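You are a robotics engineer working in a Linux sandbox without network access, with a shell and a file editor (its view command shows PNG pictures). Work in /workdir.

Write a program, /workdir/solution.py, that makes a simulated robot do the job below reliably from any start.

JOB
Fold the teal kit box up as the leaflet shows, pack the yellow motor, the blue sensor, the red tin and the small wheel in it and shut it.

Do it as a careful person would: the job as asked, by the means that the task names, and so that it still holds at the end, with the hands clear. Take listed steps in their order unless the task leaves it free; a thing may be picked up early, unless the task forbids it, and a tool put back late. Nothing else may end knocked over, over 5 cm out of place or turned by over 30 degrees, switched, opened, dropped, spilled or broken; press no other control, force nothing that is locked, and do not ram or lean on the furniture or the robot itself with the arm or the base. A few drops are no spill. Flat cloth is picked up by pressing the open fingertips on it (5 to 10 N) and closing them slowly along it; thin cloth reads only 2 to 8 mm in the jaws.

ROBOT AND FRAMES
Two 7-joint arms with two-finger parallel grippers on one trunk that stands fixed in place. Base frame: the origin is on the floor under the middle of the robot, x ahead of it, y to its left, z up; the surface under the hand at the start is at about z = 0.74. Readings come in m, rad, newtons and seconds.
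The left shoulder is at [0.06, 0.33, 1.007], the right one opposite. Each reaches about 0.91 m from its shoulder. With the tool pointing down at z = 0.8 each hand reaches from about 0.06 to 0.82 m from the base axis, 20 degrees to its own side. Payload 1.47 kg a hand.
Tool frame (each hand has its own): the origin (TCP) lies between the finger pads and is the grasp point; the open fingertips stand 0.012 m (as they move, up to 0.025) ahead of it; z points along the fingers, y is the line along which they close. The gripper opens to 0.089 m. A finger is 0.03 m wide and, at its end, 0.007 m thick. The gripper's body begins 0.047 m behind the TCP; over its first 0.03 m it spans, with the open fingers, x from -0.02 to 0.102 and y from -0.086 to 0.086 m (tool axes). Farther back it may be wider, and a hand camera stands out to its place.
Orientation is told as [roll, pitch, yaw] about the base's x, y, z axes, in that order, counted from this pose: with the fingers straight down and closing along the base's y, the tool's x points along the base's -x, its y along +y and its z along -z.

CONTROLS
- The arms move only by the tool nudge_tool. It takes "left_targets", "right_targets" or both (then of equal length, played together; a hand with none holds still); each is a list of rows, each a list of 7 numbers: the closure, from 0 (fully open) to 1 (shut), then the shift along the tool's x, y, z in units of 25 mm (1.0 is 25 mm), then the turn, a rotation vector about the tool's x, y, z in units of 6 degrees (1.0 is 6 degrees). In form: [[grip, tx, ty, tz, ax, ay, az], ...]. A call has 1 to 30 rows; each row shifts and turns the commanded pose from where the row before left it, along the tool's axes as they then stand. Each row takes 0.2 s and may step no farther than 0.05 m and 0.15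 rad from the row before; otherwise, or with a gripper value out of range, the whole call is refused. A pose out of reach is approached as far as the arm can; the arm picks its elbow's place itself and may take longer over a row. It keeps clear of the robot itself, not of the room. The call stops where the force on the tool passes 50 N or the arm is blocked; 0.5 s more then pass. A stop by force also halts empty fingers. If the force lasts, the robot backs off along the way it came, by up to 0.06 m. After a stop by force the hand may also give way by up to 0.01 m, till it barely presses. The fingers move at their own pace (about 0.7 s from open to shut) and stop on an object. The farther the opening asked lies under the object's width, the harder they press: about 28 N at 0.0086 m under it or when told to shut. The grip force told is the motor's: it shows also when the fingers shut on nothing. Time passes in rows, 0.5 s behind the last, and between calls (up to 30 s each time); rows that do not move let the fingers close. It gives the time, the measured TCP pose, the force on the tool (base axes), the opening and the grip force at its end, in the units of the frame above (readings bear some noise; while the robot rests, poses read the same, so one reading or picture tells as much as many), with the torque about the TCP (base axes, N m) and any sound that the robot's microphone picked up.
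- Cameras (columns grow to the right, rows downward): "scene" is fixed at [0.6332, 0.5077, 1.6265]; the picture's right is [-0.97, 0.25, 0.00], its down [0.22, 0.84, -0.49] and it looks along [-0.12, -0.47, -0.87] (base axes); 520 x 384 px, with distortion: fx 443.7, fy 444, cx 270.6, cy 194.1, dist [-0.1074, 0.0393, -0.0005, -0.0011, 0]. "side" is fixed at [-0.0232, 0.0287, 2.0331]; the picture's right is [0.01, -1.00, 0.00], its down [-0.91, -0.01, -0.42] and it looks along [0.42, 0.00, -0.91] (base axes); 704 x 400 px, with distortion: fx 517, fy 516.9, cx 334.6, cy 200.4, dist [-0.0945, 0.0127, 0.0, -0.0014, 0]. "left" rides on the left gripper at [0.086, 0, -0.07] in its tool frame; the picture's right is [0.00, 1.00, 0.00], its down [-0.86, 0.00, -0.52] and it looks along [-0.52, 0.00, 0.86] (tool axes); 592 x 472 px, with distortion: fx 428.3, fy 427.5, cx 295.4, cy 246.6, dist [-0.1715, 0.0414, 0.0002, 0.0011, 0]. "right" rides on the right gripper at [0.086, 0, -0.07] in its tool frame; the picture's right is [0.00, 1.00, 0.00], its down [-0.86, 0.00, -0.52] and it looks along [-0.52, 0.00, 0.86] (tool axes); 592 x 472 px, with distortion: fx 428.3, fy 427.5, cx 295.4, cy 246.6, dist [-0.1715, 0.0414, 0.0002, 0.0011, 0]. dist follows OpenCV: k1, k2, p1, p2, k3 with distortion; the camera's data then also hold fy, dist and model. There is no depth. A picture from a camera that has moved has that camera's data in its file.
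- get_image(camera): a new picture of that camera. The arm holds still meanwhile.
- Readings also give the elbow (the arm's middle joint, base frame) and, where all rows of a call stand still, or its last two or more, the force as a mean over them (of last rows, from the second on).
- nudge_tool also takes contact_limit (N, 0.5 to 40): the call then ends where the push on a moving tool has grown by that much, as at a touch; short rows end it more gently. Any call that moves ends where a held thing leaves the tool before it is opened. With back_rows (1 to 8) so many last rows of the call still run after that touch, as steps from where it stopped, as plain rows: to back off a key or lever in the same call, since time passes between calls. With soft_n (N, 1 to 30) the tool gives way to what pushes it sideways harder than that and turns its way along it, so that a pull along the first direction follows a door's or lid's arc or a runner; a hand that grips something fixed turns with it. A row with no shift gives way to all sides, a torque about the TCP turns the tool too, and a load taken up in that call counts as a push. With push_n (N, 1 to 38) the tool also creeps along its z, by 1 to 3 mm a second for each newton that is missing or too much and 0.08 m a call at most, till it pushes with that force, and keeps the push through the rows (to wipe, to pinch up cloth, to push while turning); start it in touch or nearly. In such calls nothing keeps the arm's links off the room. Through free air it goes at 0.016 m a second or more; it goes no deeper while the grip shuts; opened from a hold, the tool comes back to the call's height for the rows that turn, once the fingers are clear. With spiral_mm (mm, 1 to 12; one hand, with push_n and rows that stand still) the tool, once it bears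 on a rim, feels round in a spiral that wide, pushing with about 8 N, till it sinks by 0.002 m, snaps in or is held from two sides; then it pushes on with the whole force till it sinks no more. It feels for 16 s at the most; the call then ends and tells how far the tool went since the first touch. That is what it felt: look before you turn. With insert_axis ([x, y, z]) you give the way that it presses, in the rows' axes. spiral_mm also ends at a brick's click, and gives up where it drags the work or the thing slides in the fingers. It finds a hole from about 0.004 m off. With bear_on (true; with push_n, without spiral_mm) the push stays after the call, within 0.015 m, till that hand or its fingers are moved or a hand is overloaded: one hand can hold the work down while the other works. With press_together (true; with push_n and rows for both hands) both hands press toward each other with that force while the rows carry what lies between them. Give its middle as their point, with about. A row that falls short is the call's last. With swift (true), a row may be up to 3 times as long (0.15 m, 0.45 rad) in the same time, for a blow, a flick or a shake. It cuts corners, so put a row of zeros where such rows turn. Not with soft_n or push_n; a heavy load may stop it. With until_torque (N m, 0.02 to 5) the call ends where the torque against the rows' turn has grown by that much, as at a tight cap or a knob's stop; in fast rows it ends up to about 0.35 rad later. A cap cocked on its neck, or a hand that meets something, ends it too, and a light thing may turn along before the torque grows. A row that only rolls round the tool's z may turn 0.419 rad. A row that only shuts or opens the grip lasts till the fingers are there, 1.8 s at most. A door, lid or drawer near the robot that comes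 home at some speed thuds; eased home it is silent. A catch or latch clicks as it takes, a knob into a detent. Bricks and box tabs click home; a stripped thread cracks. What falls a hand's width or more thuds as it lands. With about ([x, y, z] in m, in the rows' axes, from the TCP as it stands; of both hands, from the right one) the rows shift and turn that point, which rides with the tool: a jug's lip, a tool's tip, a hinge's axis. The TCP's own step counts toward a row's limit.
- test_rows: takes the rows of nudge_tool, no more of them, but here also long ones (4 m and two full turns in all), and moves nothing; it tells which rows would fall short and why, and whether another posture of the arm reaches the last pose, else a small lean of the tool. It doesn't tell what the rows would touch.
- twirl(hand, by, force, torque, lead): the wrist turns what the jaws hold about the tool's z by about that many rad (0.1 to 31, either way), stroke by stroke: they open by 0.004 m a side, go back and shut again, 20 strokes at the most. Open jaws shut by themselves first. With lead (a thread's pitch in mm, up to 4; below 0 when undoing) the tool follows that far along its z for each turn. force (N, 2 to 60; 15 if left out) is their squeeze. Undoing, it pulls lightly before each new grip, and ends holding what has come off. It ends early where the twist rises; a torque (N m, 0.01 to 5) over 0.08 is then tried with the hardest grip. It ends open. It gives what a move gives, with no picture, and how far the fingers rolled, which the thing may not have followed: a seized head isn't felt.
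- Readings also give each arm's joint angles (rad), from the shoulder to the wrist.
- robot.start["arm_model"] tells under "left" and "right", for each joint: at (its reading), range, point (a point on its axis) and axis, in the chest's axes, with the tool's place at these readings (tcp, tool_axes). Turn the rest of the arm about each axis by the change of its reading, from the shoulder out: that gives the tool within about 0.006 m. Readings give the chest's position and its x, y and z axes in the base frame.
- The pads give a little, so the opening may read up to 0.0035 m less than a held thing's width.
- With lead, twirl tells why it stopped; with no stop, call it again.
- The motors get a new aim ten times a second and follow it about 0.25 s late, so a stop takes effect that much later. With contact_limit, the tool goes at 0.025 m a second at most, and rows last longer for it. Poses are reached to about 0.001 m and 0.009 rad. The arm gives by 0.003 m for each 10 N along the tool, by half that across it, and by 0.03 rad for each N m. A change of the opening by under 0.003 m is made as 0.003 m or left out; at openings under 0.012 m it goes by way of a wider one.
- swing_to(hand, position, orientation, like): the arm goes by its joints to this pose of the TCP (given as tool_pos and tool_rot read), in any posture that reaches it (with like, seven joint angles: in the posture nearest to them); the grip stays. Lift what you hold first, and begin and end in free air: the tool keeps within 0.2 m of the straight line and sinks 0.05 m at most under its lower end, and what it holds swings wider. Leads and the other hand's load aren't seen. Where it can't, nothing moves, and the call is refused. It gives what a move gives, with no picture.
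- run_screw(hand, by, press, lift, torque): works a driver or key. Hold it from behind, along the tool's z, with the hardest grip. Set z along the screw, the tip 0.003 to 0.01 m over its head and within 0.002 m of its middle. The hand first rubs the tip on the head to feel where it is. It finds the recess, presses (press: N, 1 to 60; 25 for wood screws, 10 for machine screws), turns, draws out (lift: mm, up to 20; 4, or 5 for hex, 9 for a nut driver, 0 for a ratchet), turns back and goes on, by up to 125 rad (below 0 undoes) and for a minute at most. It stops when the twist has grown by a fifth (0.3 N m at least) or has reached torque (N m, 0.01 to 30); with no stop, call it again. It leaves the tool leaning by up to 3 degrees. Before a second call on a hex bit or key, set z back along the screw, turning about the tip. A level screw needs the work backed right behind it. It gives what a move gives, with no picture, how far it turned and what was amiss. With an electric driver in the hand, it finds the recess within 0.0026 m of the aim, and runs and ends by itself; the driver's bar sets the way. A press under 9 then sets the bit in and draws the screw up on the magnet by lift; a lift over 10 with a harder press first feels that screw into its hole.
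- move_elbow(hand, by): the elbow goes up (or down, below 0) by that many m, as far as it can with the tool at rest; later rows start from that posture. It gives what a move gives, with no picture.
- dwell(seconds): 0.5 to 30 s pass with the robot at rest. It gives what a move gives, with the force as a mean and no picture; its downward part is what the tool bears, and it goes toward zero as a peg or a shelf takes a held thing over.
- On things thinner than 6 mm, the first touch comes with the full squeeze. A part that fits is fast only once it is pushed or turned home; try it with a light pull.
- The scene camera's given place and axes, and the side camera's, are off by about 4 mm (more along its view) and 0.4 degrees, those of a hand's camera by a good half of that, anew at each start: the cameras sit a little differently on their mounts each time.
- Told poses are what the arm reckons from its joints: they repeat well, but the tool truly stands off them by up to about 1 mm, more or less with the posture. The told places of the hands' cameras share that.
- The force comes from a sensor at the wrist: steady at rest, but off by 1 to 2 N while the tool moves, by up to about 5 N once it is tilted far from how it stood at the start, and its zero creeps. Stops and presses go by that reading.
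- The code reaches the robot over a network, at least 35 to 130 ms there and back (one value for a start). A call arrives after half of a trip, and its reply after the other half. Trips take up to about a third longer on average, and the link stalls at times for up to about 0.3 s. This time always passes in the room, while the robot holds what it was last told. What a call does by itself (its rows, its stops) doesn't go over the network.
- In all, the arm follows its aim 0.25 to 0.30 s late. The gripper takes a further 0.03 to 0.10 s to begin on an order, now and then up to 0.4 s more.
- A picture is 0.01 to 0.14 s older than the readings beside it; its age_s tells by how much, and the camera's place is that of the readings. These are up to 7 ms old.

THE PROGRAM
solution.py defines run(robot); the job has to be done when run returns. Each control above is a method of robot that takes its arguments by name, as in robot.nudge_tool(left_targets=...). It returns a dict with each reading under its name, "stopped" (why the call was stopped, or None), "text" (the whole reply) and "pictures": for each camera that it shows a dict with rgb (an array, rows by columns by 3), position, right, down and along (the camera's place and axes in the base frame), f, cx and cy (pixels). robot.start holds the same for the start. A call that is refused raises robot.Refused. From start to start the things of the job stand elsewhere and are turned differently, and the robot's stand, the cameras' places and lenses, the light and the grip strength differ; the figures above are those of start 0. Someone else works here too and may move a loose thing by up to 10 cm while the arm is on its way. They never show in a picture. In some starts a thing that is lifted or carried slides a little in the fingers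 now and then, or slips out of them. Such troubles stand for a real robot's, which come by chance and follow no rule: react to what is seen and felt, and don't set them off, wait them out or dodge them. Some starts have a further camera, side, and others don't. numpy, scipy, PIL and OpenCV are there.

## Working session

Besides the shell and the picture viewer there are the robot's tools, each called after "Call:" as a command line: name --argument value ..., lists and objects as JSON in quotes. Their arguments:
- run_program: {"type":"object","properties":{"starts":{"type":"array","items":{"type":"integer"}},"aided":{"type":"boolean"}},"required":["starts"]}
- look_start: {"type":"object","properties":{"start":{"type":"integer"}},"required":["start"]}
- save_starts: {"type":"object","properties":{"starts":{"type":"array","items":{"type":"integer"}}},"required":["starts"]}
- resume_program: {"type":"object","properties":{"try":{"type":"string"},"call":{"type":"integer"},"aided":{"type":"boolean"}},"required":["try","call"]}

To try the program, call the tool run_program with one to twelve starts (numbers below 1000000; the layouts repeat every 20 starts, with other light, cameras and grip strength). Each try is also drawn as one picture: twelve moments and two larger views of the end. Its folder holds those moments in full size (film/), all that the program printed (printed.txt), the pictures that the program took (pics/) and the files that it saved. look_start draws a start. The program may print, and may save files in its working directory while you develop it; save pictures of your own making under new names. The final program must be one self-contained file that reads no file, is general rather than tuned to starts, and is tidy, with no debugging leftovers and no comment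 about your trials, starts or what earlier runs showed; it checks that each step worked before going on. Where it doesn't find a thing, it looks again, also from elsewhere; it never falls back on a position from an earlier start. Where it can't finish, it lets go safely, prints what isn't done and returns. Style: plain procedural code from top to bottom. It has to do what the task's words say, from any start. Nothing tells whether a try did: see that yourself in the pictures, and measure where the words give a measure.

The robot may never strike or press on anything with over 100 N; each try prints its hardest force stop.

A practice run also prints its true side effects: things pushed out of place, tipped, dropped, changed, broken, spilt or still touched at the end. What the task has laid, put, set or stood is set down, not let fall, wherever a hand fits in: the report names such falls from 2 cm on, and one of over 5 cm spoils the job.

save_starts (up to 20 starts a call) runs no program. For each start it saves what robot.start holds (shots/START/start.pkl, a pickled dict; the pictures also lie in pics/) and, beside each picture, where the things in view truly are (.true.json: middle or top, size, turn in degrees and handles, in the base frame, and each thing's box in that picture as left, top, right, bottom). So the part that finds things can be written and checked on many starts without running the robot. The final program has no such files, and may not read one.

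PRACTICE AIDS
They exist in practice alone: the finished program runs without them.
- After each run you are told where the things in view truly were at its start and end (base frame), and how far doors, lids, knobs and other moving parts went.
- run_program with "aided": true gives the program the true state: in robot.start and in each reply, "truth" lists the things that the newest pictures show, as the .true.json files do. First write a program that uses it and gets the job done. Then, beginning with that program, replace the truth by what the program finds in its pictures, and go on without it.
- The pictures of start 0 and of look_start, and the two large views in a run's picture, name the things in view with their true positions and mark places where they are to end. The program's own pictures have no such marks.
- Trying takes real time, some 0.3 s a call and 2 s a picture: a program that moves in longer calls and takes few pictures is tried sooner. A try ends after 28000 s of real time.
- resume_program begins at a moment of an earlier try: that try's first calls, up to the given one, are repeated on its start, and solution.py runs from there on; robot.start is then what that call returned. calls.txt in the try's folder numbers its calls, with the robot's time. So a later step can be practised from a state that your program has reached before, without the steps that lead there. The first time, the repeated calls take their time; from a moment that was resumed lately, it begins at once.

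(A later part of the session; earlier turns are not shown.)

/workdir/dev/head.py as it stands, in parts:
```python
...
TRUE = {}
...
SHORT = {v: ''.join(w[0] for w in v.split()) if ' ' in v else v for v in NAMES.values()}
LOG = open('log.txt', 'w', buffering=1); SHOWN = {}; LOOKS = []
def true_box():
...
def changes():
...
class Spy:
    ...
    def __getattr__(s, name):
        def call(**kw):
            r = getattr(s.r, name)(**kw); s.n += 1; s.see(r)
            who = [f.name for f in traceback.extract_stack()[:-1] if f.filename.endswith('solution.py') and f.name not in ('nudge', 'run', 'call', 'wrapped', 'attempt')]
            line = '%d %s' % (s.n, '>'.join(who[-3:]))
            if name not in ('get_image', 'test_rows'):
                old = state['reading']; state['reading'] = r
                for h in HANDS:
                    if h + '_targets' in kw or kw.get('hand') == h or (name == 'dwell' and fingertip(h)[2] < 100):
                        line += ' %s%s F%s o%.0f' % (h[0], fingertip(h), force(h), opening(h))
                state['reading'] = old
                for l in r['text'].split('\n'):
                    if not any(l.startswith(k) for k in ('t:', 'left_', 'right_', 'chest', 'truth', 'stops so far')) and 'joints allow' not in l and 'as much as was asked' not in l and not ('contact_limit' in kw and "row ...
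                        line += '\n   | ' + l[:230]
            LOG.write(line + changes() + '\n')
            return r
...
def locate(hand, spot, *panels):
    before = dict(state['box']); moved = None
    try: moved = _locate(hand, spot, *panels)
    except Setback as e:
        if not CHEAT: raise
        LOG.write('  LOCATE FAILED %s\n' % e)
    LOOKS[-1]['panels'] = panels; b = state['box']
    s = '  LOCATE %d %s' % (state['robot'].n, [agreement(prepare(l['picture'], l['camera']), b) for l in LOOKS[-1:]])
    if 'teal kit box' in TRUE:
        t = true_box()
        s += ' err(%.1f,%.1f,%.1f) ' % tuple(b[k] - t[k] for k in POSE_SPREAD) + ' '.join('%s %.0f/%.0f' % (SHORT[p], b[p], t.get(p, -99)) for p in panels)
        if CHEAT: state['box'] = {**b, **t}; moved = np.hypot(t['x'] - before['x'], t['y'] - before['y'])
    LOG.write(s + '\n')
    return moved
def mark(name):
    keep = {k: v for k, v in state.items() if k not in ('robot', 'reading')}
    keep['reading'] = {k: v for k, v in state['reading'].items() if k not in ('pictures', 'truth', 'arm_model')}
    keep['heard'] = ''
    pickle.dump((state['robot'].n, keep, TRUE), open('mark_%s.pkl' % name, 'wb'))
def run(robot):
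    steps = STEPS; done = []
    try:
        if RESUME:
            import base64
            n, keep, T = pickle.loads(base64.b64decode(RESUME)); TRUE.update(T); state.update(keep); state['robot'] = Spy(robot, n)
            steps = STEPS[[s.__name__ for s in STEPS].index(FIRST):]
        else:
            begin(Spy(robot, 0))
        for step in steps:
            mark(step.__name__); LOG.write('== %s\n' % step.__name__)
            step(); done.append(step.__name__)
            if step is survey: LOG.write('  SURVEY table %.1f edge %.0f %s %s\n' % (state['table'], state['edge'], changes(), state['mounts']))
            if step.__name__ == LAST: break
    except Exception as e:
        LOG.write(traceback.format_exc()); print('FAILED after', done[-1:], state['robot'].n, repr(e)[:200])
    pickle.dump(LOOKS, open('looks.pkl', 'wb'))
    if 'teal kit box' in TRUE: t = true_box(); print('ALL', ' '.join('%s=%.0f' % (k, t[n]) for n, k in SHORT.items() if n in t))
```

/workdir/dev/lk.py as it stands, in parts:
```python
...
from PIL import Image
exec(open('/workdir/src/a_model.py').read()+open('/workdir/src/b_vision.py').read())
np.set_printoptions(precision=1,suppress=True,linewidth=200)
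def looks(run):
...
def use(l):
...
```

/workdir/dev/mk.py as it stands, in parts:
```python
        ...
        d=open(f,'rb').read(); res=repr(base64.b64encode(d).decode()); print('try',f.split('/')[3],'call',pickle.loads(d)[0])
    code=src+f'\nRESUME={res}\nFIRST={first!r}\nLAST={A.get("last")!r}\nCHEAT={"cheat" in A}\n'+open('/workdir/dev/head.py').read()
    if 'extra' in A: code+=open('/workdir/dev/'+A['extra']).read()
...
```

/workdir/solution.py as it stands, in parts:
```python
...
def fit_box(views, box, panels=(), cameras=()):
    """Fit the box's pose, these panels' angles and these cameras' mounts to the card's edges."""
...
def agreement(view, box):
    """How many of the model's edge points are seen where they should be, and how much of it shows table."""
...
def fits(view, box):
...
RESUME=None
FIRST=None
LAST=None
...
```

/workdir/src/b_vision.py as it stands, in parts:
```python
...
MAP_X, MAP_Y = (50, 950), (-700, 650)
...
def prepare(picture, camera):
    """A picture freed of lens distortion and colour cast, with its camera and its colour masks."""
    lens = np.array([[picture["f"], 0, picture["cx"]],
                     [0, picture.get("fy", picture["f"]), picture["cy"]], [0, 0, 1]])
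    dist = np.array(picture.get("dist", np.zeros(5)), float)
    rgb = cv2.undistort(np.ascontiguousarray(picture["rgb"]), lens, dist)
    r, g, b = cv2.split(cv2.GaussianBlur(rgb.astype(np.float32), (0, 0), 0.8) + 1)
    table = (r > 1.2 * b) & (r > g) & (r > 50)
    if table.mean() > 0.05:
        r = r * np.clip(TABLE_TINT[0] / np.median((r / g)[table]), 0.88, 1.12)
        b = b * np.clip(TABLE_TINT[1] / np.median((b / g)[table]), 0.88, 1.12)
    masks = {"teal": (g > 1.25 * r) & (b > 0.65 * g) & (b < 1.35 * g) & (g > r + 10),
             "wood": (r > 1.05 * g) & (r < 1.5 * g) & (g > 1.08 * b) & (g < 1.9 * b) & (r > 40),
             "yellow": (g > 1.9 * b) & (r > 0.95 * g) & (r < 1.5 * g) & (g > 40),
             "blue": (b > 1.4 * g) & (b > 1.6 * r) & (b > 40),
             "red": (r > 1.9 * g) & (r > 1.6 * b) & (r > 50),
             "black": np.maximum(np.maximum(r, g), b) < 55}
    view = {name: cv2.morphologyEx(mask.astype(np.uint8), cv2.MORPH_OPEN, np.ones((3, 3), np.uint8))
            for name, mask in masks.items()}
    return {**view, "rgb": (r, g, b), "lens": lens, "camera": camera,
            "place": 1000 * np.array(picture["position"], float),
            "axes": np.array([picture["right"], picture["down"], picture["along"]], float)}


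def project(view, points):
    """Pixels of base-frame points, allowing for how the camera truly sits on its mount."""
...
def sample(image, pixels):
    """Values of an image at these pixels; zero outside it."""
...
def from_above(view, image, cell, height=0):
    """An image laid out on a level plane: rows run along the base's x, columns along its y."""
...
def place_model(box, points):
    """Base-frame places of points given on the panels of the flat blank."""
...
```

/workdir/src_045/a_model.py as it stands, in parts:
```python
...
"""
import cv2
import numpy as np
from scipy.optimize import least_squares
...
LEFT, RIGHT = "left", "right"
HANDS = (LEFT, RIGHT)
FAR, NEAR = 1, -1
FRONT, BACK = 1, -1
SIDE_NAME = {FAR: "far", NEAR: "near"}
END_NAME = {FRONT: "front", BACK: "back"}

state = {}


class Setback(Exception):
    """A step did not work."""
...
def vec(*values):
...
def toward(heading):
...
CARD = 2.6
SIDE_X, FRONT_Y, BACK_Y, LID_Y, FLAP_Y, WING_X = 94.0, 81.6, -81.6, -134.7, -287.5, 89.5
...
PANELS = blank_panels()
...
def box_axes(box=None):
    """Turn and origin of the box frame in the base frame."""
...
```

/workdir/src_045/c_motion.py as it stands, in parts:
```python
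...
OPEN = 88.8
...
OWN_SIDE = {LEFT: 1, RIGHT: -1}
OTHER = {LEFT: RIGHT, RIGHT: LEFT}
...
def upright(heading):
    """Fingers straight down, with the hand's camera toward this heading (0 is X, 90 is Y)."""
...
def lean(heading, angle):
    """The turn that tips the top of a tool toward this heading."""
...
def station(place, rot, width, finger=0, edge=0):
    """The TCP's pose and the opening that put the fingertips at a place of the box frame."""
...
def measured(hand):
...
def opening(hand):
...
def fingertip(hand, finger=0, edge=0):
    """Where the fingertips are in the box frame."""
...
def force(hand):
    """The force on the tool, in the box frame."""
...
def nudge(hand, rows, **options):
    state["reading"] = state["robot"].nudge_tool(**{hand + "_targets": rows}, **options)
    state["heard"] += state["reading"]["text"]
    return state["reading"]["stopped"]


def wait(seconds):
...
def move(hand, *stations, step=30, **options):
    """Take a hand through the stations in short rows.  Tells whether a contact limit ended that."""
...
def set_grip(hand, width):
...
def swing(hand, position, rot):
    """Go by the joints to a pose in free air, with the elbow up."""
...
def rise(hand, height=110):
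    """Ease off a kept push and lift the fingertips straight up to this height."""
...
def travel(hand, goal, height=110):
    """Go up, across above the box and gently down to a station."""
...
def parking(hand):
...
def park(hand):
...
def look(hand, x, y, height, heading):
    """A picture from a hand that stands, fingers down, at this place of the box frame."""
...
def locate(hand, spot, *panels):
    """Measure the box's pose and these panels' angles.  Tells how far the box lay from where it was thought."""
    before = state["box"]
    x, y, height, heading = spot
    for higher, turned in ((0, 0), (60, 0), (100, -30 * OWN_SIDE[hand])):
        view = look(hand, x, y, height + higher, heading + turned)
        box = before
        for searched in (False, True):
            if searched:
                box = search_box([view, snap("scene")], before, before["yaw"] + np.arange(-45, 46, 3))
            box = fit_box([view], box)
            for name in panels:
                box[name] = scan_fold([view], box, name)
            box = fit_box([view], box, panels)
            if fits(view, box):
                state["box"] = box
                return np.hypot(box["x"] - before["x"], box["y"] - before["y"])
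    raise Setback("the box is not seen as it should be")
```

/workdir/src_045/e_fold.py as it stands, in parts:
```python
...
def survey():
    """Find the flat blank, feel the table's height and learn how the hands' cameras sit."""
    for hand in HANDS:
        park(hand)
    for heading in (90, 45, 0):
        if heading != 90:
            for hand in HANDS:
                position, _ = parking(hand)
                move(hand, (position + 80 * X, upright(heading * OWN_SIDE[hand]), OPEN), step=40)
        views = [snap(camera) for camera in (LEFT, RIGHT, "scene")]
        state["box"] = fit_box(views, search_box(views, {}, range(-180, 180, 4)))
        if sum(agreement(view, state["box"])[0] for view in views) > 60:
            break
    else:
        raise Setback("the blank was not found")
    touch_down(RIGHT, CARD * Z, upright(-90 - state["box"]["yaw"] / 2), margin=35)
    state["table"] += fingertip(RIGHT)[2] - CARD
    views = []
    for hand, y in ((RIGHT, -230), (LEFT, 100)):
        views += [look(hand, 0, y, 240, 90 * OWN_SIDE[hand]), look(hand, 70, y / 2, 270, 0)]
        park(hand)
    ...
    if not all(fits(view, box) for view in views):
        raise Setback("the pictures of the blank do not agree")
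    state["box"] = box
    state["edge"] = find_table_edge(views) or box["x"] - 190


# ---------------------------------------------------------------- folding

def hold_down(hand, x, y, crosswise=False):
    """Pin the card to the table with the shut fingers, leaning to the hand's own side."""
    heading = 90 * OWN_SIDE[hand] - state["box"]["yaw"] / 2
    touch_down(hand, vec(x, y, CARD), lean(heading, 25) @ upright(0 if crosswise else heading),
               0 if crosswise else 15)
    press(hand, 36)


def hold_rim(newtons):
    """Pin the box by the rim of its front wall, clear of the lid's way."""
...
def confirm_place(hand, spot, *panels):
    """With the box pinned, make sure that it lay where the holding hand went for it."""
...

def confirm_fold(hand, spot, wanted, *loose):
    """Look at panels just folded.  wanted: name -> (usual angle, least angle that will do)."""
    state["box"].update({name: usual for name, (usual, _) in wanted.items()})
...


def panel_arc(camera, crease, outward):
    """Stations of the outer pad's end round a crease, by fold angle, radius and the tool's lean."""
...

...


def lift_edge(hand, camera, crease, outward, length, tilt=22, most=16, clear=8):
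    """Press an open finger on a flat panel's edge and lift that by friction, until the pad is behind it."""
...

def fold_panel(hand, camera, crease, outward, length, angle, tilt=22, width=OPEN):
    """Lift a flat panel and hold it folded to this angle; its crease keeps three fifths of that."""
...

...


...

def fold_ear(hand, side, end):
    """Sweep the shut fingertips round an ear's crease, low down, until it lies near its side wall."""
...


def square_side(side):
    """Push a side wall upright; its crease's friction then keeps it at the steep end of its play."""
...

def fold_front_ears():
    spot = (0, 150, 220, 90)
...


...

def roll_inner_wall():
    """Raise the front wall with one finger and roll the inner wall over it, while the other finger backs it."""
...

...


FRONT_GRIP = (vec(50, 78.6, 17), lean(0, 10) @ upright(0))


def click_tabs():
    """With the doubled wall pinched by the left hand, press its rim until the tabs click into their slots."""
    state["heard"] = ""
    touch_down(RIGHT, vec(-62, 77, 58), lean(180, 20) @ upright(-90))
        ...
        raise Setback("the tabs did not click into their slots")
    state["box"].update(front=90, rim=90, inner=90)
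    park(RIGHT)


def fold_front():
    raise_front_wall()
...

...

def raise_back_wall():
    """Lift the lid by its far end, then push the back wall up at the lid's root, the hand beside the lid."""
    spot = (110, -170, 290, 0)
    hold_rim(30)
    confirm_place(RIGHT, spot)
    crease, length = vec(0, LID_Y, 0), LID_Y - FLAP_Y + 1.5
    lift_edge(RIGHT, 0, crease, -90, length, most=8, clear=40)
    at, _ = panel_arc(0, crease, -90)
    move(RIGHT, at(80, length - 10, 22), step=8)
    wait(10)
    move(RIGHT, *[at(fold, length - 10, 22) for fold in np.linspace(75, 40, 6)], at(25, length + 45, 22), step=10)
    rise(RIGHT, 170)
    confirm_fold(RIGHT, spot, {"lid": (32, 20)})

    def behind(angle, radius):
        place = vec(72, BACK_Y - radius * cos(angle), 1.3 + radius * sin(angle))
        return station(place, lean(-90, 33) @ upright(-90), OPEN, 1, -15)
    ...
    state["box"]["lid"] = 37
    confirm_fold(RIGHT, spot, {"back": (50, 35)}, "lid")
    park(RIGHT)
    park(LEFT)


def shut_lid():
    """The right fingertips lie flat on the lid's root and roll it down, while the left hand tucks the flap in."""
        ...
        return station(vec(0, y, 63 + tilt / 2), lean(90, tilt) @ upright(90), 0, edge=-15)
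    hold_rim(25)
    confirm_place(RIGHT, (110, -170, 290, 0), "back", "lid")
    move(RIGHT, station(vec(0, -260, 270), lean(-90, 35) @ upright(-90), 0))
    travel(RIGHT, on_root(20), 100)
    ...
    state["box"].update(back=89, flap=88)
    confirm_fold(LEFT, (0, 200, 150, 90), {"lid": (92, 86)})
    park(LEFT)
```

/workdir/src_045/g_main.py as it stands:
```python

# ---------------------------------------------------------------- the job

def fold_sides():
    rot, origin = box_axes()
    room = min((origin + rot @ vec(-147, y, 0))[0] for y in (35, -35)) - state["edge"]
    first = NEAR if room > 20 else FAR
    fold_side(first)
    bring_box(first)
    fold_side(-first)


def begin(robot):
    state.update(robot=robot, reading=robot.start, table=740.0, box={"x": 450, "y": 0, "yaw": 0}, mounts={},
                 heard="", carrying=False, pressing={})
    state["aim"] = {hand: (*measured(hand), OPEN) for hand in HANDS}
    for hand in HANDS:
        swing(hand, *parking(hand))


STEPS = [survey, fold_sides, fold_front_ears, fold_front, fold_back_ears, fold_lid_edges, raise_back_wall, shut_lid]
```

```bash
cd /workdir && python3 - <<'EOF'
s=open('src/b_vision.py').read()
s=s.replace('''    if table.mean() > 0.05:
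        r = r *''','''    light = 130
    if table.mean() > 0.05:
        light = np.median(g[table])
        r = r *''')
s=s.replace('''"black": np.maximum(np.maximum(r, g), b) < 55}''','''"black": r + g + b < 1.25 * light}''')
s+='''

def ear_angle(view, name):
    """The angle of an ear that is folded in, told by its bare top edge against the teal; else -20."""
    root, corner = (vec(*point, CARD / 2) for point in PANELS[name][3][1:3])
    edge = {name: np.linspace(0.7 * root + 0.3 * corner, corner, 20)}
    angles = np.arange(40, 140)
    lines = np.array([place_model({**state["box"], name: angle}, edge)[0] for angle in angles])
    r, g, _ = view["rgb"]
    redness = sample((r - g) / (r + g), project(view, lines)).mean(1)
    ridge = redness[10:-10] - np.maximum(redness[:-20], redness[20:])
    return float(angles[10 + np.argmax(ridge)]) if ridge.max() > 0.05 else -20.0


def find_part(view, name):
    """A part's middle on the table and the heading of its length, in the base frame; or None."""
    colour, height, *_ = PARTS[name]
    patch = (from_above(view, view[colour], 1, height) > 0.5).astype(np.uint8)
    patch = cv2.morphologyEx(patch, cv2.MORPH_CLOSE, np.ones((5, 5), np.uint8))
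    outlines = [cv2.convexHull(c) for c in cv2.findContours(patch, cv2.RETR_EXTERNAL, cv2.CHAIN_APPROX_SIMPLE)[0]]
    for outline in sorted(outlines, key=cv2.contourArea, reverse=True):
        (col, row), size, angle = cv2.minAreaRect(outline)
        middle = vec(MAP_X[0] + row, MAP_Y[0] + col, state["table"] + height)
        heading = (90 if size[0] > size[1] else 0) - angle
        if not 600 < cv2.contourArea(outline) < 2400 or max(size) > 75 or middle[0] < state["edge"]:
            continue
        ring = middle + 24 * np.array([toward(a) for a in range(0, 360, 15)])
        if colour == "yellow" and (sample(view["black"], project(view, ring)).mean() > 0.6) != (name == WHEEL):
            continue
        if name == MOTOR:
            # The middle lies off the yellow housing's, toward the end where the metal can hides the ground.
            ends = middle + np.outer((1, -1), np.linspace(26, 37, 12))[..., None] * toward(heading)
            ground = sample(view["wood"] | view["teal"], project(view, ends)).mean(1)
            middle += 7 * np.sign(ground[1] - ground[0]) * toward(heading)
        return middle - height * Z, heading
    return None
'''
open('src/b_vision.py','w').write(s)
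s=open('src/a_model.py').read()
s=s.replace('''
state = {}
''','''
MOTOR, SENSOR, TIN, WHEEL = "yellow motor", "blue sensor", "red tin", "small wheel"
PARTS = {  # colour, the height at which that shows, length, width, place in the box
    MOTOR: ("yellow", 10, 63, 32, (-38, -32)),
    SENSOR: ("blue", 6, 48, 24, (-38, 36)),
    TIN: ("red", 16, 44, 44, (26, -36)),
    WHEEL: ("yellow", 18, 54, 54, (25, 28)),
}

state = {}
''')
open('src/a_model.py','w').write(s)
EOF
cat > dev/t3.py <<'EOF'
exec(open('/workdir/dev/lk.py').read())
import json,time
for l in looks('045'):
    if l['n'] in (114,138,186,200):
        v=use(l); state['box'].update({k:l['true'][k] for k in ('near side','far side')})
        print(l['n'],[(ear_angle(v,n),round(l['true'][n])) for n in PANELS if n.endswith(' ear') and ('front' in n)==(l['n']<150)])
state['edge']=180
for run in ('046_start0','046_start5','046_start9','046_start13'):
    for k,l in enumerate(looks(run)):
        v=use(l); s=''
        for n in PARTS:
            t=l['items'][n]; f=find_part(v,n)
            s+=' | '+('-' if f is None else '%s %s'%(f[0][:2]-np.array(t['centre'][:2])*1000, '%.0f'%((f[1]-t['yaw']+90)%180-90) if n in (MOTOR,SENSOR) else ''))
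        print(run[4:],k,s)
for i in range(20):
    st=pickle.load(open(f'shots/{i}/start.pkl','rb')); T={}
    for f in glob.glob(f'shots/{i}/pics/*.true.json'):
        for t in json.load(open(f))['things']: T[t['name']]=t
    s=''
    for c in ('left','scene'):
        v=prepare(st['pictures'][c],c)
        for n in PARTS:
            f=find_part(v,n); s+=' '+('   -' if f is None else '%4.0f'%np.linalg.norm(f[0][:2]-np.array(T[n]['centre'][:2])*1000) if n in T else '   ?')
        s+=' |'
    print(i,s)
EOF
python3 dev/t3.py
```

```text
114 [(-20.0, -24), (-20.0, -12)]
138 [(93.0, 90), (95.0, 90)]
186 [(-20.0, -24), (-20.0, -12)]
200 [(93.0, 91), (90.0, 90)]
start0 0  | [-2.  -3.2] 1 | [-1.6 -2.2] -0 | [-1.  -2.5]  | [-1.5 -3. ] 
start0 1  | [0.1 3.7] -1 | - | [-1.5 -2.5]  | -
start0 2  | [-1.1 -2.8] -1 | [-0.4 -2. ] 0 | - | -
start0 3  | [-3.7 -0.9] -2 | [-1.5 -2.3] 0 | [-1.6 -2.3]  | -
start0 4  | [278.1  31. ] 40 | [-3.  -1.6] -1 | [-1.5 -2. ]  | -
start0 5  | - | - | [-1.5 -1.5]  | [-1.5 -2. ] 
start0 6  | [-1.  -3.2] -0 | - | - | -
start5 0  | [-0.3  2.2] 0 | [-1.   1.5] -1 | [0. 3.]  | [1.8 2.9] 
start5 1  | - | [-2.  2.] -1 | [0. 3.]  | -
start5 2  | [1.7 0.9] 0 | [ 1.5 -0.5] -1 | [0.2 1.2]  | -
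start5 3  | [ 3.9 14.7] -1 | [ 0.3 -0.1] 0 | [1.3 2.8]  | -
start5 4  | - | [-3.  0.] -1 | [0. 2.]  | -
start5 5  | - | - | [-2.5  3.1]  | [0.5 1.5] 
start5 6  | [ 2.3 -0.7] 1 | [ 2.5 -3.5] -1 | - | -
start9 0  | [2.5 1.7] -1 | [2.5 1.3] 1 | [3.5 1.5]  | [4. 2.] 
start9 1  | [-2.2 14.3] -0 | [2.5 1.4] 0 | [3.5 1.5]  | [3.5 2. ] 
start9 2  | [2.  0.4] -1 | [ 3.8 -0.1] 0 | [-2.6 -0.8]  | -
start9 3  | - | [3.4 0. ] 1 | [4.  0.5]  | -
start9 4  | [232.9  -1.3] -2 | [1.9 0.5] -0 | [3.5 2. ]  | -
start9 5  | - | - | [4.2 2.3]  | [3.5 3. ] 
start9 6  | [2.  0.1] -1 | [4.7 2.2] -1 | - | -
start13 0  | [-1.1 -1.5] 1 | [-1.4 -1.5] 0 | - | -
start13 1  | [-3.6  3.2] -4 | - | - | -
start13 2  | [-0.6 -3.2] 0 | [ 0.2 -3.3] 0 | - | -
start13 3  | [ 0.6 -2.9] -0 | [-0.1 -3. ] 0 | [-0.2 -2.2]  | -
start13 4  | - | [-1.4 -1.9] -3 | [ 0. -1.]  | [-1.  -0.5] 
start13 5  | - | - | [ 0. -2.]  | [-0.5 -1.5] 
start13 6  | [-0.4 -2.5] -1 | [ 0.6 -1.8] 1 | - | -
0     -    3    3    4 |  285    -    4    - |
1     -    -    6    3 |  267    -    6    - |
2     -    2    2    3 |  242  360    -    - |
3     -    4    6    6 |  251  231    3    - |
4     2    2    2    3 |  262    -    5    - |
5     -    -    -    2 |  250    3    3    - |
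6     -    -    3    2 |  252    -   18    - |
7     4    4    4    5 |   12   12    7    - |
8     -    0    1    2 |  222    3    6    - |
9     -    3    3    4 |  237    -   12    - |
10     -    4    3    4 |    7   16   16    - |
11     4    5    4    5 |  254    -    4    - |
12     2    1    3    5 |  225    -    6    - |
13     -    3    3    3 |  264    4    4    - |
14     -    2    2    2 |  251    -    -    - |
15     -    3    2    2 |  234   10    9    - |
16     -    3    4    4 |  262    7    8    - |
17     -    -    -    1 |    7    -    -    - |
18     -    -    8    2 |  262    7    7    - |
19     -    -    -    1 |  289   14   10    - |
```

```bash
cd /workdir && python3 - <<'EOF'
s=open('src/b_vision.py').read()
old=s[s.index("        if not 600 < cv2.contourArea"):s.index("        if name == MOTOR:")]
new='''        ring = project(view, middle + 24 * np.array([toward(a) for a in range(0, 360, 15)]))
        tyre = sample(view["black"], ring).mean()
        if (not 600 < cv2.contourArea(outline) < 2400 or max(size) > 75 or middle[0] < state["edge"]
                or np.any((ring < 0) | (ring > view[colour].shape[::-1]))
                or name == WHEEL and tyre < 0.55 or name == MOTOR and tyre > 0.3):
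            continue
'''
s=s.replace(old,new)
open('src/b_vision.py','w').write(s)
EOF
python3 dev/t3.py | cut -c1-100 | sed -n 5,32p
cat > dev/t4.py <<'EOF'
exec(open('/workdir/dev/lk.py').read())
import json
def room(mid,h,w,others):
    al,ac=toward(h),toward(h+90)
    P=np.array([mid+a*al+s*(w/2+b)*ac for a in (-15,-7,0,7,15) for s in (1,-1) for b in (0,14)])
    r=99
    for n,(m,hh) in others.items():
        L,W=PARTS[n][2:4]; t=np.clip((P-m)@toward(hh),-(L-W)/2,(L-W)/2); r=min(r,np.linalg.norm(P-m-t[:,None]*toward(hh),axis=1).min()-W/2)
    return r
for i in range(20):
    T={}
    for f in glob.glob(f'shots/{i}/pics/*.true.json'):
        for t in json.load(open(f))['things']: T[t['name']]=t
    O={n:(np.array(T[n]['centre'])*[1000,1000,0],T[n]['yaw']) for n in PARTS if n in T}; s=''
    for n in list(O):
        m,h=O.pop(n); w=PARTS[n][3]+12
        s+=' %s(%.0f,%.0f) %.0f'%(n[:3],m[0],m[1],room(m,h,w,O) if n in (MOTOR,SENSOR) else max(room(m,hh,w,O) for hh in range(0,151,15)))
    print(i,s)
EOF
python3 dev/t4.py
```

```text
start0 0  | [-2.  -3.2] 1 | [-1.6 -2.2] -0 | [-1.  -2.5]  | [-1.5 -3. ] 
start0 1  | - | - | [-1.5 -2.5]  | -
start0 2  | [-1.1 -2.8] -1 | - | - | -
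start0 3  | [-3.7 -0.9] -2 | [-1.5 -2.3] 0 | [-1.6 -2.3]  | -
start0 4  | - | [-3.  -1.6] -1 | [-1.5 -2. ]  | -
start0 5  | - | - | [-1.5 -1.5]  | [-1.5 -2. ] 
start0 6  | [-1.  -3.2] -0 | - | - | -
start5 0  | [-0.3  2.2] 0 | [-1.   1.5] -1 | [0. 3.]  | [1.8 2.9] 
start5 1  | - | [-2.  2.] -1 | [0. 3.]  | -
start5 2  | [1.7 0.9] 0 | [ 1.5 -0.5] -1 | - | -
start5 3  | - | [ 0.3 -0.1] 0 | [1.3 2.8]  | -
start5 4  | - | [-3.  0.] -1 | [0. 2.]  | -
start5 5  | - | - | - | [0.5 1.5] 
start5 6  | [ 2.3 -0.7] 1 | [ 2.5 -3.5] -1 | - | -
start9 0  | [2.5 1.7] -1 | [2.5 1.3] 1 | [3.5 1.5]  | [4. 2.] 
start9 1  | - | [2.5 1.4] 0 | [3.5 1.5]  | [3.5 2. ] 
start9 2  | [2.  0.4] -1 | [ 3.8 -0.1] 0 | - | -
start9 3  | - | [3.4 0. ] 1 | - | -
start9 4  | - | [1.9 0.5] -0 | [3.5 2. ]  | -
start9 5  | - | - | [4.2 2.3]  | [3.5 3. ] 
start9 6  | [2.  0.1] -1 | [4.7 2.2] -1 | - | -
start13 0  | [-1.1 -1.5] 1 | [-1.4 -1.5] 0 | - | -
start13 1  | - | - | - | -
start13 2  | [-0.6 -3.2] 0 | [ 0.2 -3.3] 0 | - | -
start13 3  | [ 0.6 -2.9] -0 | [-0.1 -3. ] 0 | [-0.2 -2.2]  | -
start13 4  | - | [-1.4 -1.9] -3 | [ 0. -1.]  | [-1.  -0.5] 
start13 5  | - | - | [ 0. -2.]  | [-0.5 -1.5] 
start13 6  | [-0.4 -2.5] -1 | - | - | -
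0  yel(362,253) 55 blu(461,300) 34 red(535,246) 79 sma(648,285) 99
1  yel(353,242) 39 blu(445,224) 32 red(531,231) 50 sma(617,250) 99
2  yel(335,234) 29 blu(413,261) 3 red(470,241) 68 sma(576,239) 99
3  yel(379,227) 32 blu(461,243) 41 red(536,300) 38 sma(612,306) 99
4  yel(377,236) 11 blu(437,215) 57 red(543,258) 58 sma(640,252) 99
5  yel(288,277) 20 blu(345,223) 10 red(409,237) 99 sma(538,296) 99
6  yel(391,244) 22 blu(461,234) 16 red(529,211) 73 sma(628,263) 99
7  yel(379,248) 32 blu(465,227) 17 red(526,195) 52 sma(603,239) 99
8  yel(400,248) 6 blu(460,260) 31 red(535,219) 50 sma(622,221) 99
9  yel(293,255) 64 blu(353,171) 39 red(418,232) 68 sma(525,250) 99
10  yel(362,302) 45 blu(463,308) 35 red(536,257) 59 sma(629,296) 99
11  yel(326,280) 17 blu(391,246) 28 red(468,276) 73 sma(578,299) 99
12  yel(391,205) 23 blu(465,202) 11 red(529,182) 75 sma(614,259) 99
13  yel(321,273) 37 blu(409,283) 34 red(482,338) 53 sma(576,325) 99
14  yel(355,174) 48 blu(447,217) 14 red(509,182) 74 sma(595,257) 99
15  yel(373,196) 18 blu(440,213) 20 red(515,228) 45 sma(598,231) 99
16  yel(276,197) 38 blu(365,218) 6 red(426,221) 60 sma(525,226) 99
17  yel(288,302) 32 blu(348,235) 9 red(413,245) 74 sma(521,275) 99
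18  yel(313,208) 30 blu(390,227) 17 red(461,239) 66 sma(569,218) 99
19  yel(308,222) 38 blu(389,258) 53 red(472,203) 94 sma(599,248) 99
```

```bash
cd /workdir && python3 - <<'EOF'
s=open('src/c_motion.py').read()
s=s.replace('''            if fits(view, box):
                state["box"] = box
''','''            if fits(view, box):
                state.update(box=box, view=view)
''')
s=s.replace('''            box = fit_box([view], box)
            for name in panels:''','''            box = fit_box([view], box)
            for name in panels:''')
open('src/c_motion.py','w').write(s)

s=open('src/e_fold.py').read()
# survey
s=s.replace('''    state["table"] += fingertip(RIGHT)[2] - CARD
    views = []''','''    state["table"] += fingertip(RIGHT)[2] - CARD
    touched = vec(state["box"]["x"], state["box"]["y"])
    views = []''')
s=s.replace('''        raise Setback("the pictures of the blank do not agree")
''','''        raise Setback("the pictures of the blank do not agree")
    if np.linalg.norm(touched - (box["x"], box["y"])) > 60:
        raise Setback("the blank has been moved")
''')
a=s.index("def confirm_fold("); b=s.index("def panel_arc(")
s=s[:a]+'''def angle_of(panel):
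    return state["box"].get(panel, 0)


def require(panel, least):
    if angle_of(panel) < least:
        raise Setback(f"the {panel} stands at only {angle_of(panel):.0f} degrees")


def confirm_fold(hand, spot, panel, usual, least, *loose):
    """Look at a panel just folded, and at loose ones that ride on it."""
    state["box"][panel] = usual
    locate(hand, spot, panel, *loose)
    require(panel, least)


def confirm_ears(hand, spot, end):
    ears = [ear(side, end) for side in (NEAR, FAR)]
    state["box"].update(dict.fromkeys(ears, 90))
    locate(hand, spot, "near side", "far side")
    state["box"].update({name: ear_angle(state["view"], name) for name in ears})
    for name in ears:
        require(name, 70)


'''+s[b:]
a=s.index("def fold_panel("); b=s.index("def fold_ear(")
s=s[:a]+'''def fold_panel(hand, spot, panel, camera, crease, length, angle, least, tilt=22, width=OPEN, loose=()):
    """Hold a panel folded to this angle; its crease keeps three fifths of that.  Bend it on if it sinks back."""
    outward = np.degrees(np.arctan2(*PANELS[panel][2][::-1]))
    at, finger = panel_arc(camera, crease + CARD / 2 * Z, outward)

    def arc(first, last, count):
        return [at(fold, length - 9, tilt, np.interp(fold, (70, 100), (OPEN, width)))
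                for fold in np.linspace(first, last, count)]
    for goal in (angle, angle + 3):
        if angle_of(panel) < 30:
            lift_edge(hand, camera, crease, outward, length, tilt)
        else:
            travel(hand, at(25, length + 10, tilt))
        aim = goal - 3
        move(hand, *arc(55 if angle_of(panel) >= 30 else 75, aim, 14), step=8)
        for _ in range(10):
            wait(3)
            reached = fingertip(hand, finger) - crease - CARD / 2 * Z
            missing = goal - np.degrees(np.arctan2(reached[2], reached @ toward(outward)))
            if missing < 1:
                break
            aim += np.clip(min(0.7 * missing, 15 - np.linalg.norm(force(hand))), 0, 6)
            move(hand, *arc(aim, aim, 1), step=2)
        wait(15)
        move(hand, *arc(aim, min(55, angle / 2), 10), step=10)
        state["box"].update({**dict.fromkeys(loose, -15), panel: 0.6 * angle})
        locate(hand, spot, panel, *loose)
        if angle_of(panel) >= least + 2:
            break
    require(panel, least)


def ear(side, end):
    return f"{SIDE_NAME[side]} {END_NAME[end]} ear"


def wall(side):
    return SIDE_NAME[side] + " side"


def fold_side(side):
    """One hand pins the floor while the other folds a side wall up."""
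    yaw = state["box"]["yaw"]
    hand = LEFT if side == NEAR and yaw < 8 or side == FAR and yaw > 8 else RIGHT
    own = OWN_SIDE[hand]
    spot = (side * 40, own * 150, 220, 90 * own)
    hold_down(OTHER[hand], -side * 30, -own * 28)
    confirm_place(hand, spot)
    fold_panel(hand, spot, wall(side), 90 * own, vec(side * SIDE_X, own * 35, 0), 53.3, 152, 86.5,
               loose=(ear(side, FRONT), ear(side, BACK)))
    for hand in HANDS:
        park(hand)


FRONT_GRIP = (vec(50, 78.6, 17), lean(0, 10) @ upright(0))


def slide_box(y):
    """Pinch a standing wall and slide the box to where both hands reach all of it, square to the robot."""
    side = max((NEAR, FAR), key=lambda side: angle_of(wall(side)))
    place, rot = FRONT_GRIP if state["locked"] else (vec(side * SIDE_X, 0, 30), upright(90))
    travel(LEFT, station(place, rot, 45))
    move(LEFT, station(place, rot, 0))
    set_grip(LEFT, 0)
    state["box"].update(x=state["edge"] + 174, y=y, yaw=0)
    move(LEFT, station(place + Z, rot, 0), step=8)


def bring_box(y):
    """Slide the box to its working place, unless it is there."""
    for last_look in (False, False, True):
        box = state["box"]
        if np.hypot(box["x"] - state["edge"] - 174, box["y"] - y) < 15 and abs(box["yaw"]) < 5:
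            return
        if last_look:
            raise Setback("the box did not follow the hand")
        slide_box(y)
        set_grip(LEFT, 40)
        locate(LEFT, OVERVIEW)
        park(LEFT)


def fold_sides():
    """The near wall goes first, unless it lies too close to the table's edge for a finger to get at it."""
    while todo := [side for side in (NEAR, FAR) if angle_of(wall(side)) < 86.5]:
        if len(todo) == 1:
            bring_box(-100)
        rot, origin = box_axes()
        room = min((origin + rot @ vec(-147, y, 0))[0] for y in (35, -35)) - state["edge"]
        fold_side(todo[0] if room > 20 else todo[-1])


'''+s[b:]
a=s.index("def fold_front_ears("); b=s.index("def roll_inner_wall(")
s=s[:a]+'''def pin_for_front():
    if RIGHT not in state["pressing"]:
        bring_box(-100)
        hold_down(RIGHT, 0, -60)
        confirm_place(LEFT, FRONT_VIEW)


def fold_front_ears():
    pin_for_front()
    for side in (NEAR, FAR):
        fold_ear(LEFT, side, FRONT)
    for side in (NEAR, FAR):
        square_side(side)
    confirm_ears(LEFT, FRONT_VIEW, FRONT)


def raise_front_wall():
    pin_for_front()
    if angle_of("front") < 20:
        lift_edge(LEFT, 0, vec(0, 138.5, 0), 90, 55.5)
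        at, _ = panel_arc(0, vec(0, FRONT_Y, CARD / 2), 90)
        move(LEFT, *[at(fold, np.interp(fold, (35, 70), (86, 93)), 22) for fold in np.linspace(35, 105, 18)], step=9)
        move(LEFT, *[at(fold, 95, 22) for fold in np.linspace(100, 45, 8)], step=14)
        state["box"]["inner"] = 29
        confirm_fold(LEFT, (60, 170, 230, 0), "front", 33, 20, "rim", "inner")


'''+s[b:]
s=s.replace('''

FRONT_GRIP = (vec(50, 78.6, 17), lean(0, 10) @ upright(0))


def click_tabs''','''

def click_tabs''')
s=s.replace('''    state["box"].update(front=90, rim=90, inner=90)
    park(RIGHT)
''','''    state["locked"] = True
    state["box"].update(front=90, rim=90, inner=90)
    park(RIGHT)
''')
a=s.index("def fold_front():"); b=s.index("def raise_back_wall(")
s=s[:a]+'''def lock_front_wall():
    pin_for_front()
    roll_inner_wall()
    click_tabs()


def fold_back_ears():
    """Slide the box leftward by its front wall and keep hold of it while the back ears go in."""
    spot = (0, -200, 220, -90)
    locate(LEFT, OVERVIEW)
    slide_box(0)
    confirm_place(RIGHT, spot)
    for side in (NEAR, FAR):
        fold_ear(RIGHT, side, BACK)
    confirm_ears(RIGHT, spot, BACK)
    park(RIGHT)
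    set_grip(LEFT, 40)


def fold_lid_edges():
    """The wings are set upright so that they find their own way in; the flap keeps its spring to hold the lid."""
    spot = (0, -330, 210, -90)
    bring_box(0)
    hold_down(LEFT, 0, -160, crosswise=True)
    confirm_place(RIGHT, spot)
    for side in (FAR, NEAR):
        wing = SIDE_NAME[side] + " wing"
        if angle_of(wing) < 85:
            fold_panel(RIGHT, spot, wing, -90, vec(side * WING_X, -238, 0), 45.5, 152, 85, 11 + 11 * side, 32)
    fold_panel(RIGHT, spot, "flap", 0, vec(0, FLAP_Y, 0), 44.5, 97, 45)


'''+s[b:]
a=s.index("def raise_back_wall("); b=s.index("    def behind(angle, radius)")
s=s[:a]+'''def raise_back_wall():
    """Lift the lid by its far end, then push the back wall up at the lid's root, the hand beside the lid."""
    bring_box(0)
    hold_rim(30)
    confirm_place(RIGHT, LID_VIEW)
    if angle_of("lid") < 20:
        crease, length = vec(0, LID_Y, 0), LID_Y - FLAP_Y + 1.5
        lift_edge(RIGHT, 0, crease, -90, length, most=8, clear=40)
        at, _ = panel_arc(0, crease, -90)
        move(RIGHT, at(80, length - 10, 22), step=8)
        wait(10)
        move(RIGHT, *[at(fold, length - 10, 22) for fold in np.linspace(75, 40, 6)], at(25, length + 45, 22), step=10)
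        rise(RIGHT, 170)
        confirm_fold(RIGHT, LID_VIEW, "lid", 32, 20)

'''+s[b:]
s=s.replace('''    confirm_fold(RIGHT, spot, {"back": (50, 35)}, "lid")
    park(RIGHT)
    park(LEFT)

''','''    confirm_fold(RIGHT, LID_VIEW, "back", 50, 35, "lid")
    park(RIGHT)
    park(LEFT)

''')
shut=s[s.index("def shut_lid("):]; s=s[:s.index("def shut_lid(")].rstrip()+'\n'
shut=shut.replace('''    hold_rim(25)
    confirm_place(RIGHT, (110, -170, 290, 0), "back", "lid")
''','''    bring_box(0)
    hold_rim(25)
    confirm_place(RIGHT, LID_VIEW, "back", "lid")
''').replace('''    confirm_fold(LEFT, (0, 200, 150, 90), {"lid": (92, 86)})
    park(LEFT)
''','''    confirm_fold(LEFT, (70, 0, 180, 0), "lid", 90, 87)
''')
s=s.replace('''# ---------------------------------------------------------------- folding

''','''# ---------------------------------------------------------------- folding

# Where a hand stands to look: X, Y, height and heading.
OVERVIEW = (0, 130, 260, 90)
FRONT_VIEW = (0, 150, 220, 90)
LID_VIEW = (110, -170, 320, 0)


''')
open('src/e_fold.py','w').write(s)
open('src/f_pack.py','w').write('''

# ---------------------------------------------------------------- packing and shutting

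INSIDE_VIEW = (0, 50, 200, 90)
SEARCH_VIEWS = [(30, 280, 280, 90), INSIDE_VIEW, (-80, 260, 240, 90), (170, 280, 240, 90), (30, 400, 280, 90)]
CARRY_HEIGHT = 72


def note_parts(view):
    """Keep the places of the parts that a view shows, and give their names."""
    seen = {name: found for name in PARTS if (found := find_part(view, name))}
    state["parts"].update(seen)
    return seen.keys()


def part_pose(name):
    """Where a part was last seen, in the box frame."""
    axes, origin = box_axes()
    middle, heading = state["parts"][name]
    return axes.T @ (middle - origin), heading - state["box"]["yaw"]


def past_walls(places):
    """How far places lie outside the box's walls; below zero inside."""
    return np.max(np.abs(places[..., :2]) - (SIDE_X, 77), -1)


def seek_part(name):
    """Find a part and end with the left hand over it."""
    for spot in [None, *SEARCH_VIEWS]:
        seen = note_parts(look(LEFT, *spot)) if spot else state["parts"]
        for _ in range(3):
            if name not in seen:
                break
            place, _ = part_pose(name)
            seen = note_parts(look(LEFT, place[0], max(place[1] - 10, 40), 130, 90))
            if name in seen and np.linalg.norm(part_pose(name)[0] - place) < 20:
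                return
    raise Setback(f"the {name} was not found")


def finger_room(name, heading):
    """How far the open fingers round a part stay from the walls and from the other parts."""
    middle, _ = part_pose(name)

    def corners(*offsets):
        return np.array([middle + along * toward(heading) + s * (PARTS[name][3] / 2 + offset) * toward(heading + 90)
                         for along in (-15, 0, 15) for s in (1, -1) for offset in offsets])
    room = np.min(np.sign(past_walls(middle)) * past_walls(corners(6, 34)))
    for other in state["parts"].keys() - {name}:
        centre, axis = part_pose(other)
        length, width = PARTS[other][2:4]
        offsets = corners(6, 18) - centre
        spine = np.clip(offsets @ toward(axis), (width - length) / 2, (length - width) / 2)
        room = min(room, np.linalg.norm(offsets - np.outer(spine, toward(axis)), axis=1).min() - width / 2)
    return room


def grip_heading(name):
    """A long part is taken across its width, a round one where the fingers have room."""
    if name in (MOTOR, SENSOR):
        return (part_pose(name)[1] + 30) % 180 - 30
    return max(range(0, 151, 15), key=lambda heading: min(finger_room(name, heading), 8) - abs(heading - 90) / 50)


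def check_grip(name):
    if not 0.55 * PARTS[name][3] < opening(LEFT) < PARTS[name][3] + 4:
        raise Setback(f"the {name} is not in the hand")


def set_down(name, place, heading):
    """Carry a part level to a place, lower it until it rests, and only then let go."""
    travel(LEFT, station(place + CARRY_HEIGHT * Z, upright(heading), 0), CARRY_HEIGHT)
    check_grip(name)
    if not move(LEFT, station(place - 4 * Z, upright(heading), 0), step=3, contact_limit=4) or fingertip(LEFT)[2] > 32:
        raise Setback(f"the {name} has no footing there")
    state["carrying"] = None
    set_grip(LEFT, PARTS[name][3] + 12)
    rise(LEFT)


def packed(name):
    """Whether a part lies inside, clear of where the lid's wings and flap come down."""
    middle, heading = part_pose(name)
    length, width = PARTS[name][2:4]
    reach = np.abs(toward(heading)[:2]) * (length - width) / 2 + width / 2
    return np.all(middle[:2] + reach < (88, 70)) and np.all(middle[:2] - reach > (-88, -80))


def pack(name):
    *_, width, goal = PARTS[name]
    bring_box(0)
    seek_part(name)
    place, heading = part_pose(name)[0], grip_heading(name)
    if packed(name) and finger_room(name, heading) < 0:
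        return
    grip = place + (6 if past_walls(place) < 0 else 4) * Z
    travel(LEFT, station(grip, upright(heading), width + 12), CARRY_HEIGHT)
    move(LEFT, station(grip, upright(heading), width))
    set_grip(LEFT, 0)
    check_grip(name)
    state["carrying"] = (name, place, heading)
    del state["parts"][name]
    set_down(name, vec(*goal, 0), 90)
    locate(LEFT, INSIDE_VIEW)
    if name not in note_parts(state["view"]) or not packed(name):
        raise Setback(f"the {name} does not lie in the box")


'''+shut)
open('src/g_main.py','w').write('''

# ---------------------------------------------------------------- the job

STEPS = [  # what is to be done, how, and the panels that it moves
    ("find the blank", survey, []),
    ("fold the side walls up", fold_sides, ["near side", "far side"]),
    ("fold the front ears in", fold_front_ears, []),
    ("raise the front wall", raise_front_wall, ["front", "inner"]),
    ("lock the inner wall", lock_front_wall, ["front", "rim", "inner"]),
    ("fold the back ears in", fold_back_ears, []),
    ("fold the lid's wings and flap", fold_lid_edges, ["near wing", "far wing", "flap"]),
    ("raise the back wall", raise_back_wall, ["back", "lid"]),
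    *[("pack the " + name, partial(pack, name), []) for name in PARTS],
    ("shut the lid", shut_lid, ["back", "lid"]),
]
TRIES = 4


def succeeds(action, *arguments):
    try:
        action(*arguments)
        return True
    except (Setback, state["robot"].Refused) as trouble:
        print(trouble)
        return False


def begin():
    for hand in HANDS:
        swing(hand, *parking(hand))


def release(hand):
    """Let go of the box and take a hand up and away."""
    if hand not in state["pressing"]:
        position, rot = measured(hand)
        width = min(opening(hand) + 15, OPEN)
        state["aim"][hand] = (position, rot, state["aim"][hand][2])
        move(hand, (position, rot, width), (position - 10 * rot[:, 2], rot, width), step=5)
    park(hand)


def let_go():
    """Put back what is carried; the hand that pins the box leaves last."""
    if state["carrying"] and opening(LEFT) > 10:
        succeeds(set_down, *state["carrying"])
    state["carrying"] = None
    for hand in sorted(HANDS, key=lambda hand: hand in state["pressing"]):
        succeeds(release, hand)


def attempt(step, panels):
    """Do a step; after a setback, let go, look at the box anew and try again."""
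    for _ in range(TRIES):
        if succeeds(step):
            return True
        let_go()
        if step is not survey:
            succeeds(locate, LEFT, OVERVIEW, *panels)
            succeeds(park, LEFT)
    return False


def run(robot):
    state.update(robot=robot, reading=robot.start, table=740.0, box={"x": 450, "y": 0, "yaw": 0}, mounts={},
                 parts={}, pressing={}, heard="", carrying=None, locked=False)
    state["aim"] = {hand: (*measured(hand), OPEN) for hand in HANDS}
    succeeds(begin)
    for number, (_, step, panels) in enumerate(STEPS):
        if not attempt(step, panels):
            print("Not done:", "; ".join(what for what, *_ in STEPS[number:]))
            return
    succeeds(park, LEFT)
    print("The box is folded, packed and shut.")
''')
s=open('src/a_model.py').read()
s=s.replace('import cv2\n','from functools import partial\n\nimport cv2\n')
open('src/a_model.py','w').write(s)

# dev head
s=open('dev/head.py').read()
s=s[:s.index("def mark(name):")]+'''def mark(name):
    keep = {k: v for k, v in state.items() if k not in ('robot', 'reading', 'view')}
    keep['reading'] = {k: v for k, v in state['reading'].items() if k not in ('pictures', 'truth', 'arm_model')}
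    keep['heard'] = ''
    pickle.dump((state['robot'].n, keep, TRUE), open('mark_%s.pkl' % name, 'wb'))
def key(step): return step.args[0].split()[-1] if hasattr(step, 'args') else step.__name__
_attempt, _succeeds, _run, _begin = attempt, succeeds, run, begin
def succeeds(action, *a):
    try: action(*a); return True
    except (Setback, state['robot'].Refused) as e:
        LOG.write('  SETBACK %s\\n' % e); print(state['robot'].n, key(action), str(e)[:110]); return False
def attempt(step, panels):
    mark(key(step)); LOG.write('== %s\\n' % key(step))
    ok = _attempt(step, panels)
    if step is survey and ok: LOG.write('  SURVEY table %.1f edge %.0f %s %s\\n' % (state['table'], state['edge'], changes(), state['mounts']))
    return ok
def begin():
    if not RESUME: return _begin()
    import base64
    n, keep, T = pickle.loads(base64.b64decode(RESUME)); TRUE.update(T); state.update(keep); state['robot'].n = n
def run(robot):
    names = [key(s[1]) for s in STEPS]
    STEPS[:] = STEPS[names.index(FIRST) if FIRST else 0:names.index(LAST) + 1 if LAST else None]
    try: _run(Spy(robot, 0))
    except Exception as e:
        LOG.write(traceback.format_exc()); print('CRASH', state['robot'].n, repr(e)[:200])
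    pickle.dump(LOOKS, open('looks.pkl', 'wb'))
    if 'teal kit box' in TRUE: t = true_box(); LOG.write('ALL ' + ' '.join('%s=%.0f' % (k, t[n]) for n, k in SHORT.items() if n in t) + '\\n')
'''
s=s.replace("('nudge', 'run', 'call', 'wrapped', 'attempt')","('nudge', 'run', 'call', 'wrapped', 'attempt', 'succeeds')")
s=s.replace("    s = '  LOCATE %d %s' % (state['robot'].n, [agreement(prepare(l['picture'], l['camera']), b) for l in LOOKS[-1:]])","    s = '  LOCATE %d %d/%.3f' % (state['robot'].n, *agreement(prepare(LOOKS[-1]['picture'], LOOKS[-1]['camera']), b))")
s=s.replace("    LOG.write(s + '\\n')\n    return moved","    else: s += ' box(%.0f,%.0f,%.1f) moved %.0f ' % (b['x'], b['y'], b['yaw'], moved) + ' '.join('%s %.0f' % (SHORT[p], b[p]) for p in panels)\n    LOG.write(s + '\\n')\n    return moved")
s=s.replace("""    return s
class Spy""","""    for n in PARTS:
        if n in TRUE:
            c = np.array(TRUE[n]['centre']) * 1000
            if np.linalg.norm(c - SHOWN.get(n, c + 9)) > 3:
                SHOWN[n] = c; axes, origin = box_axes(); s += ' %s%s y%.0f t%g' % (n.split()[-1], axes.T @ (c - origin), TRUE[n]['yaw'], TRUE[n]['tilt'])
    return s
class Spy""")
open('dev/head.py','w').write(s)
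EOF
python3 dev/mk.py && python3 -m pyflakes solution.py 2>/dev/null | head
```

```text
(no output)
```

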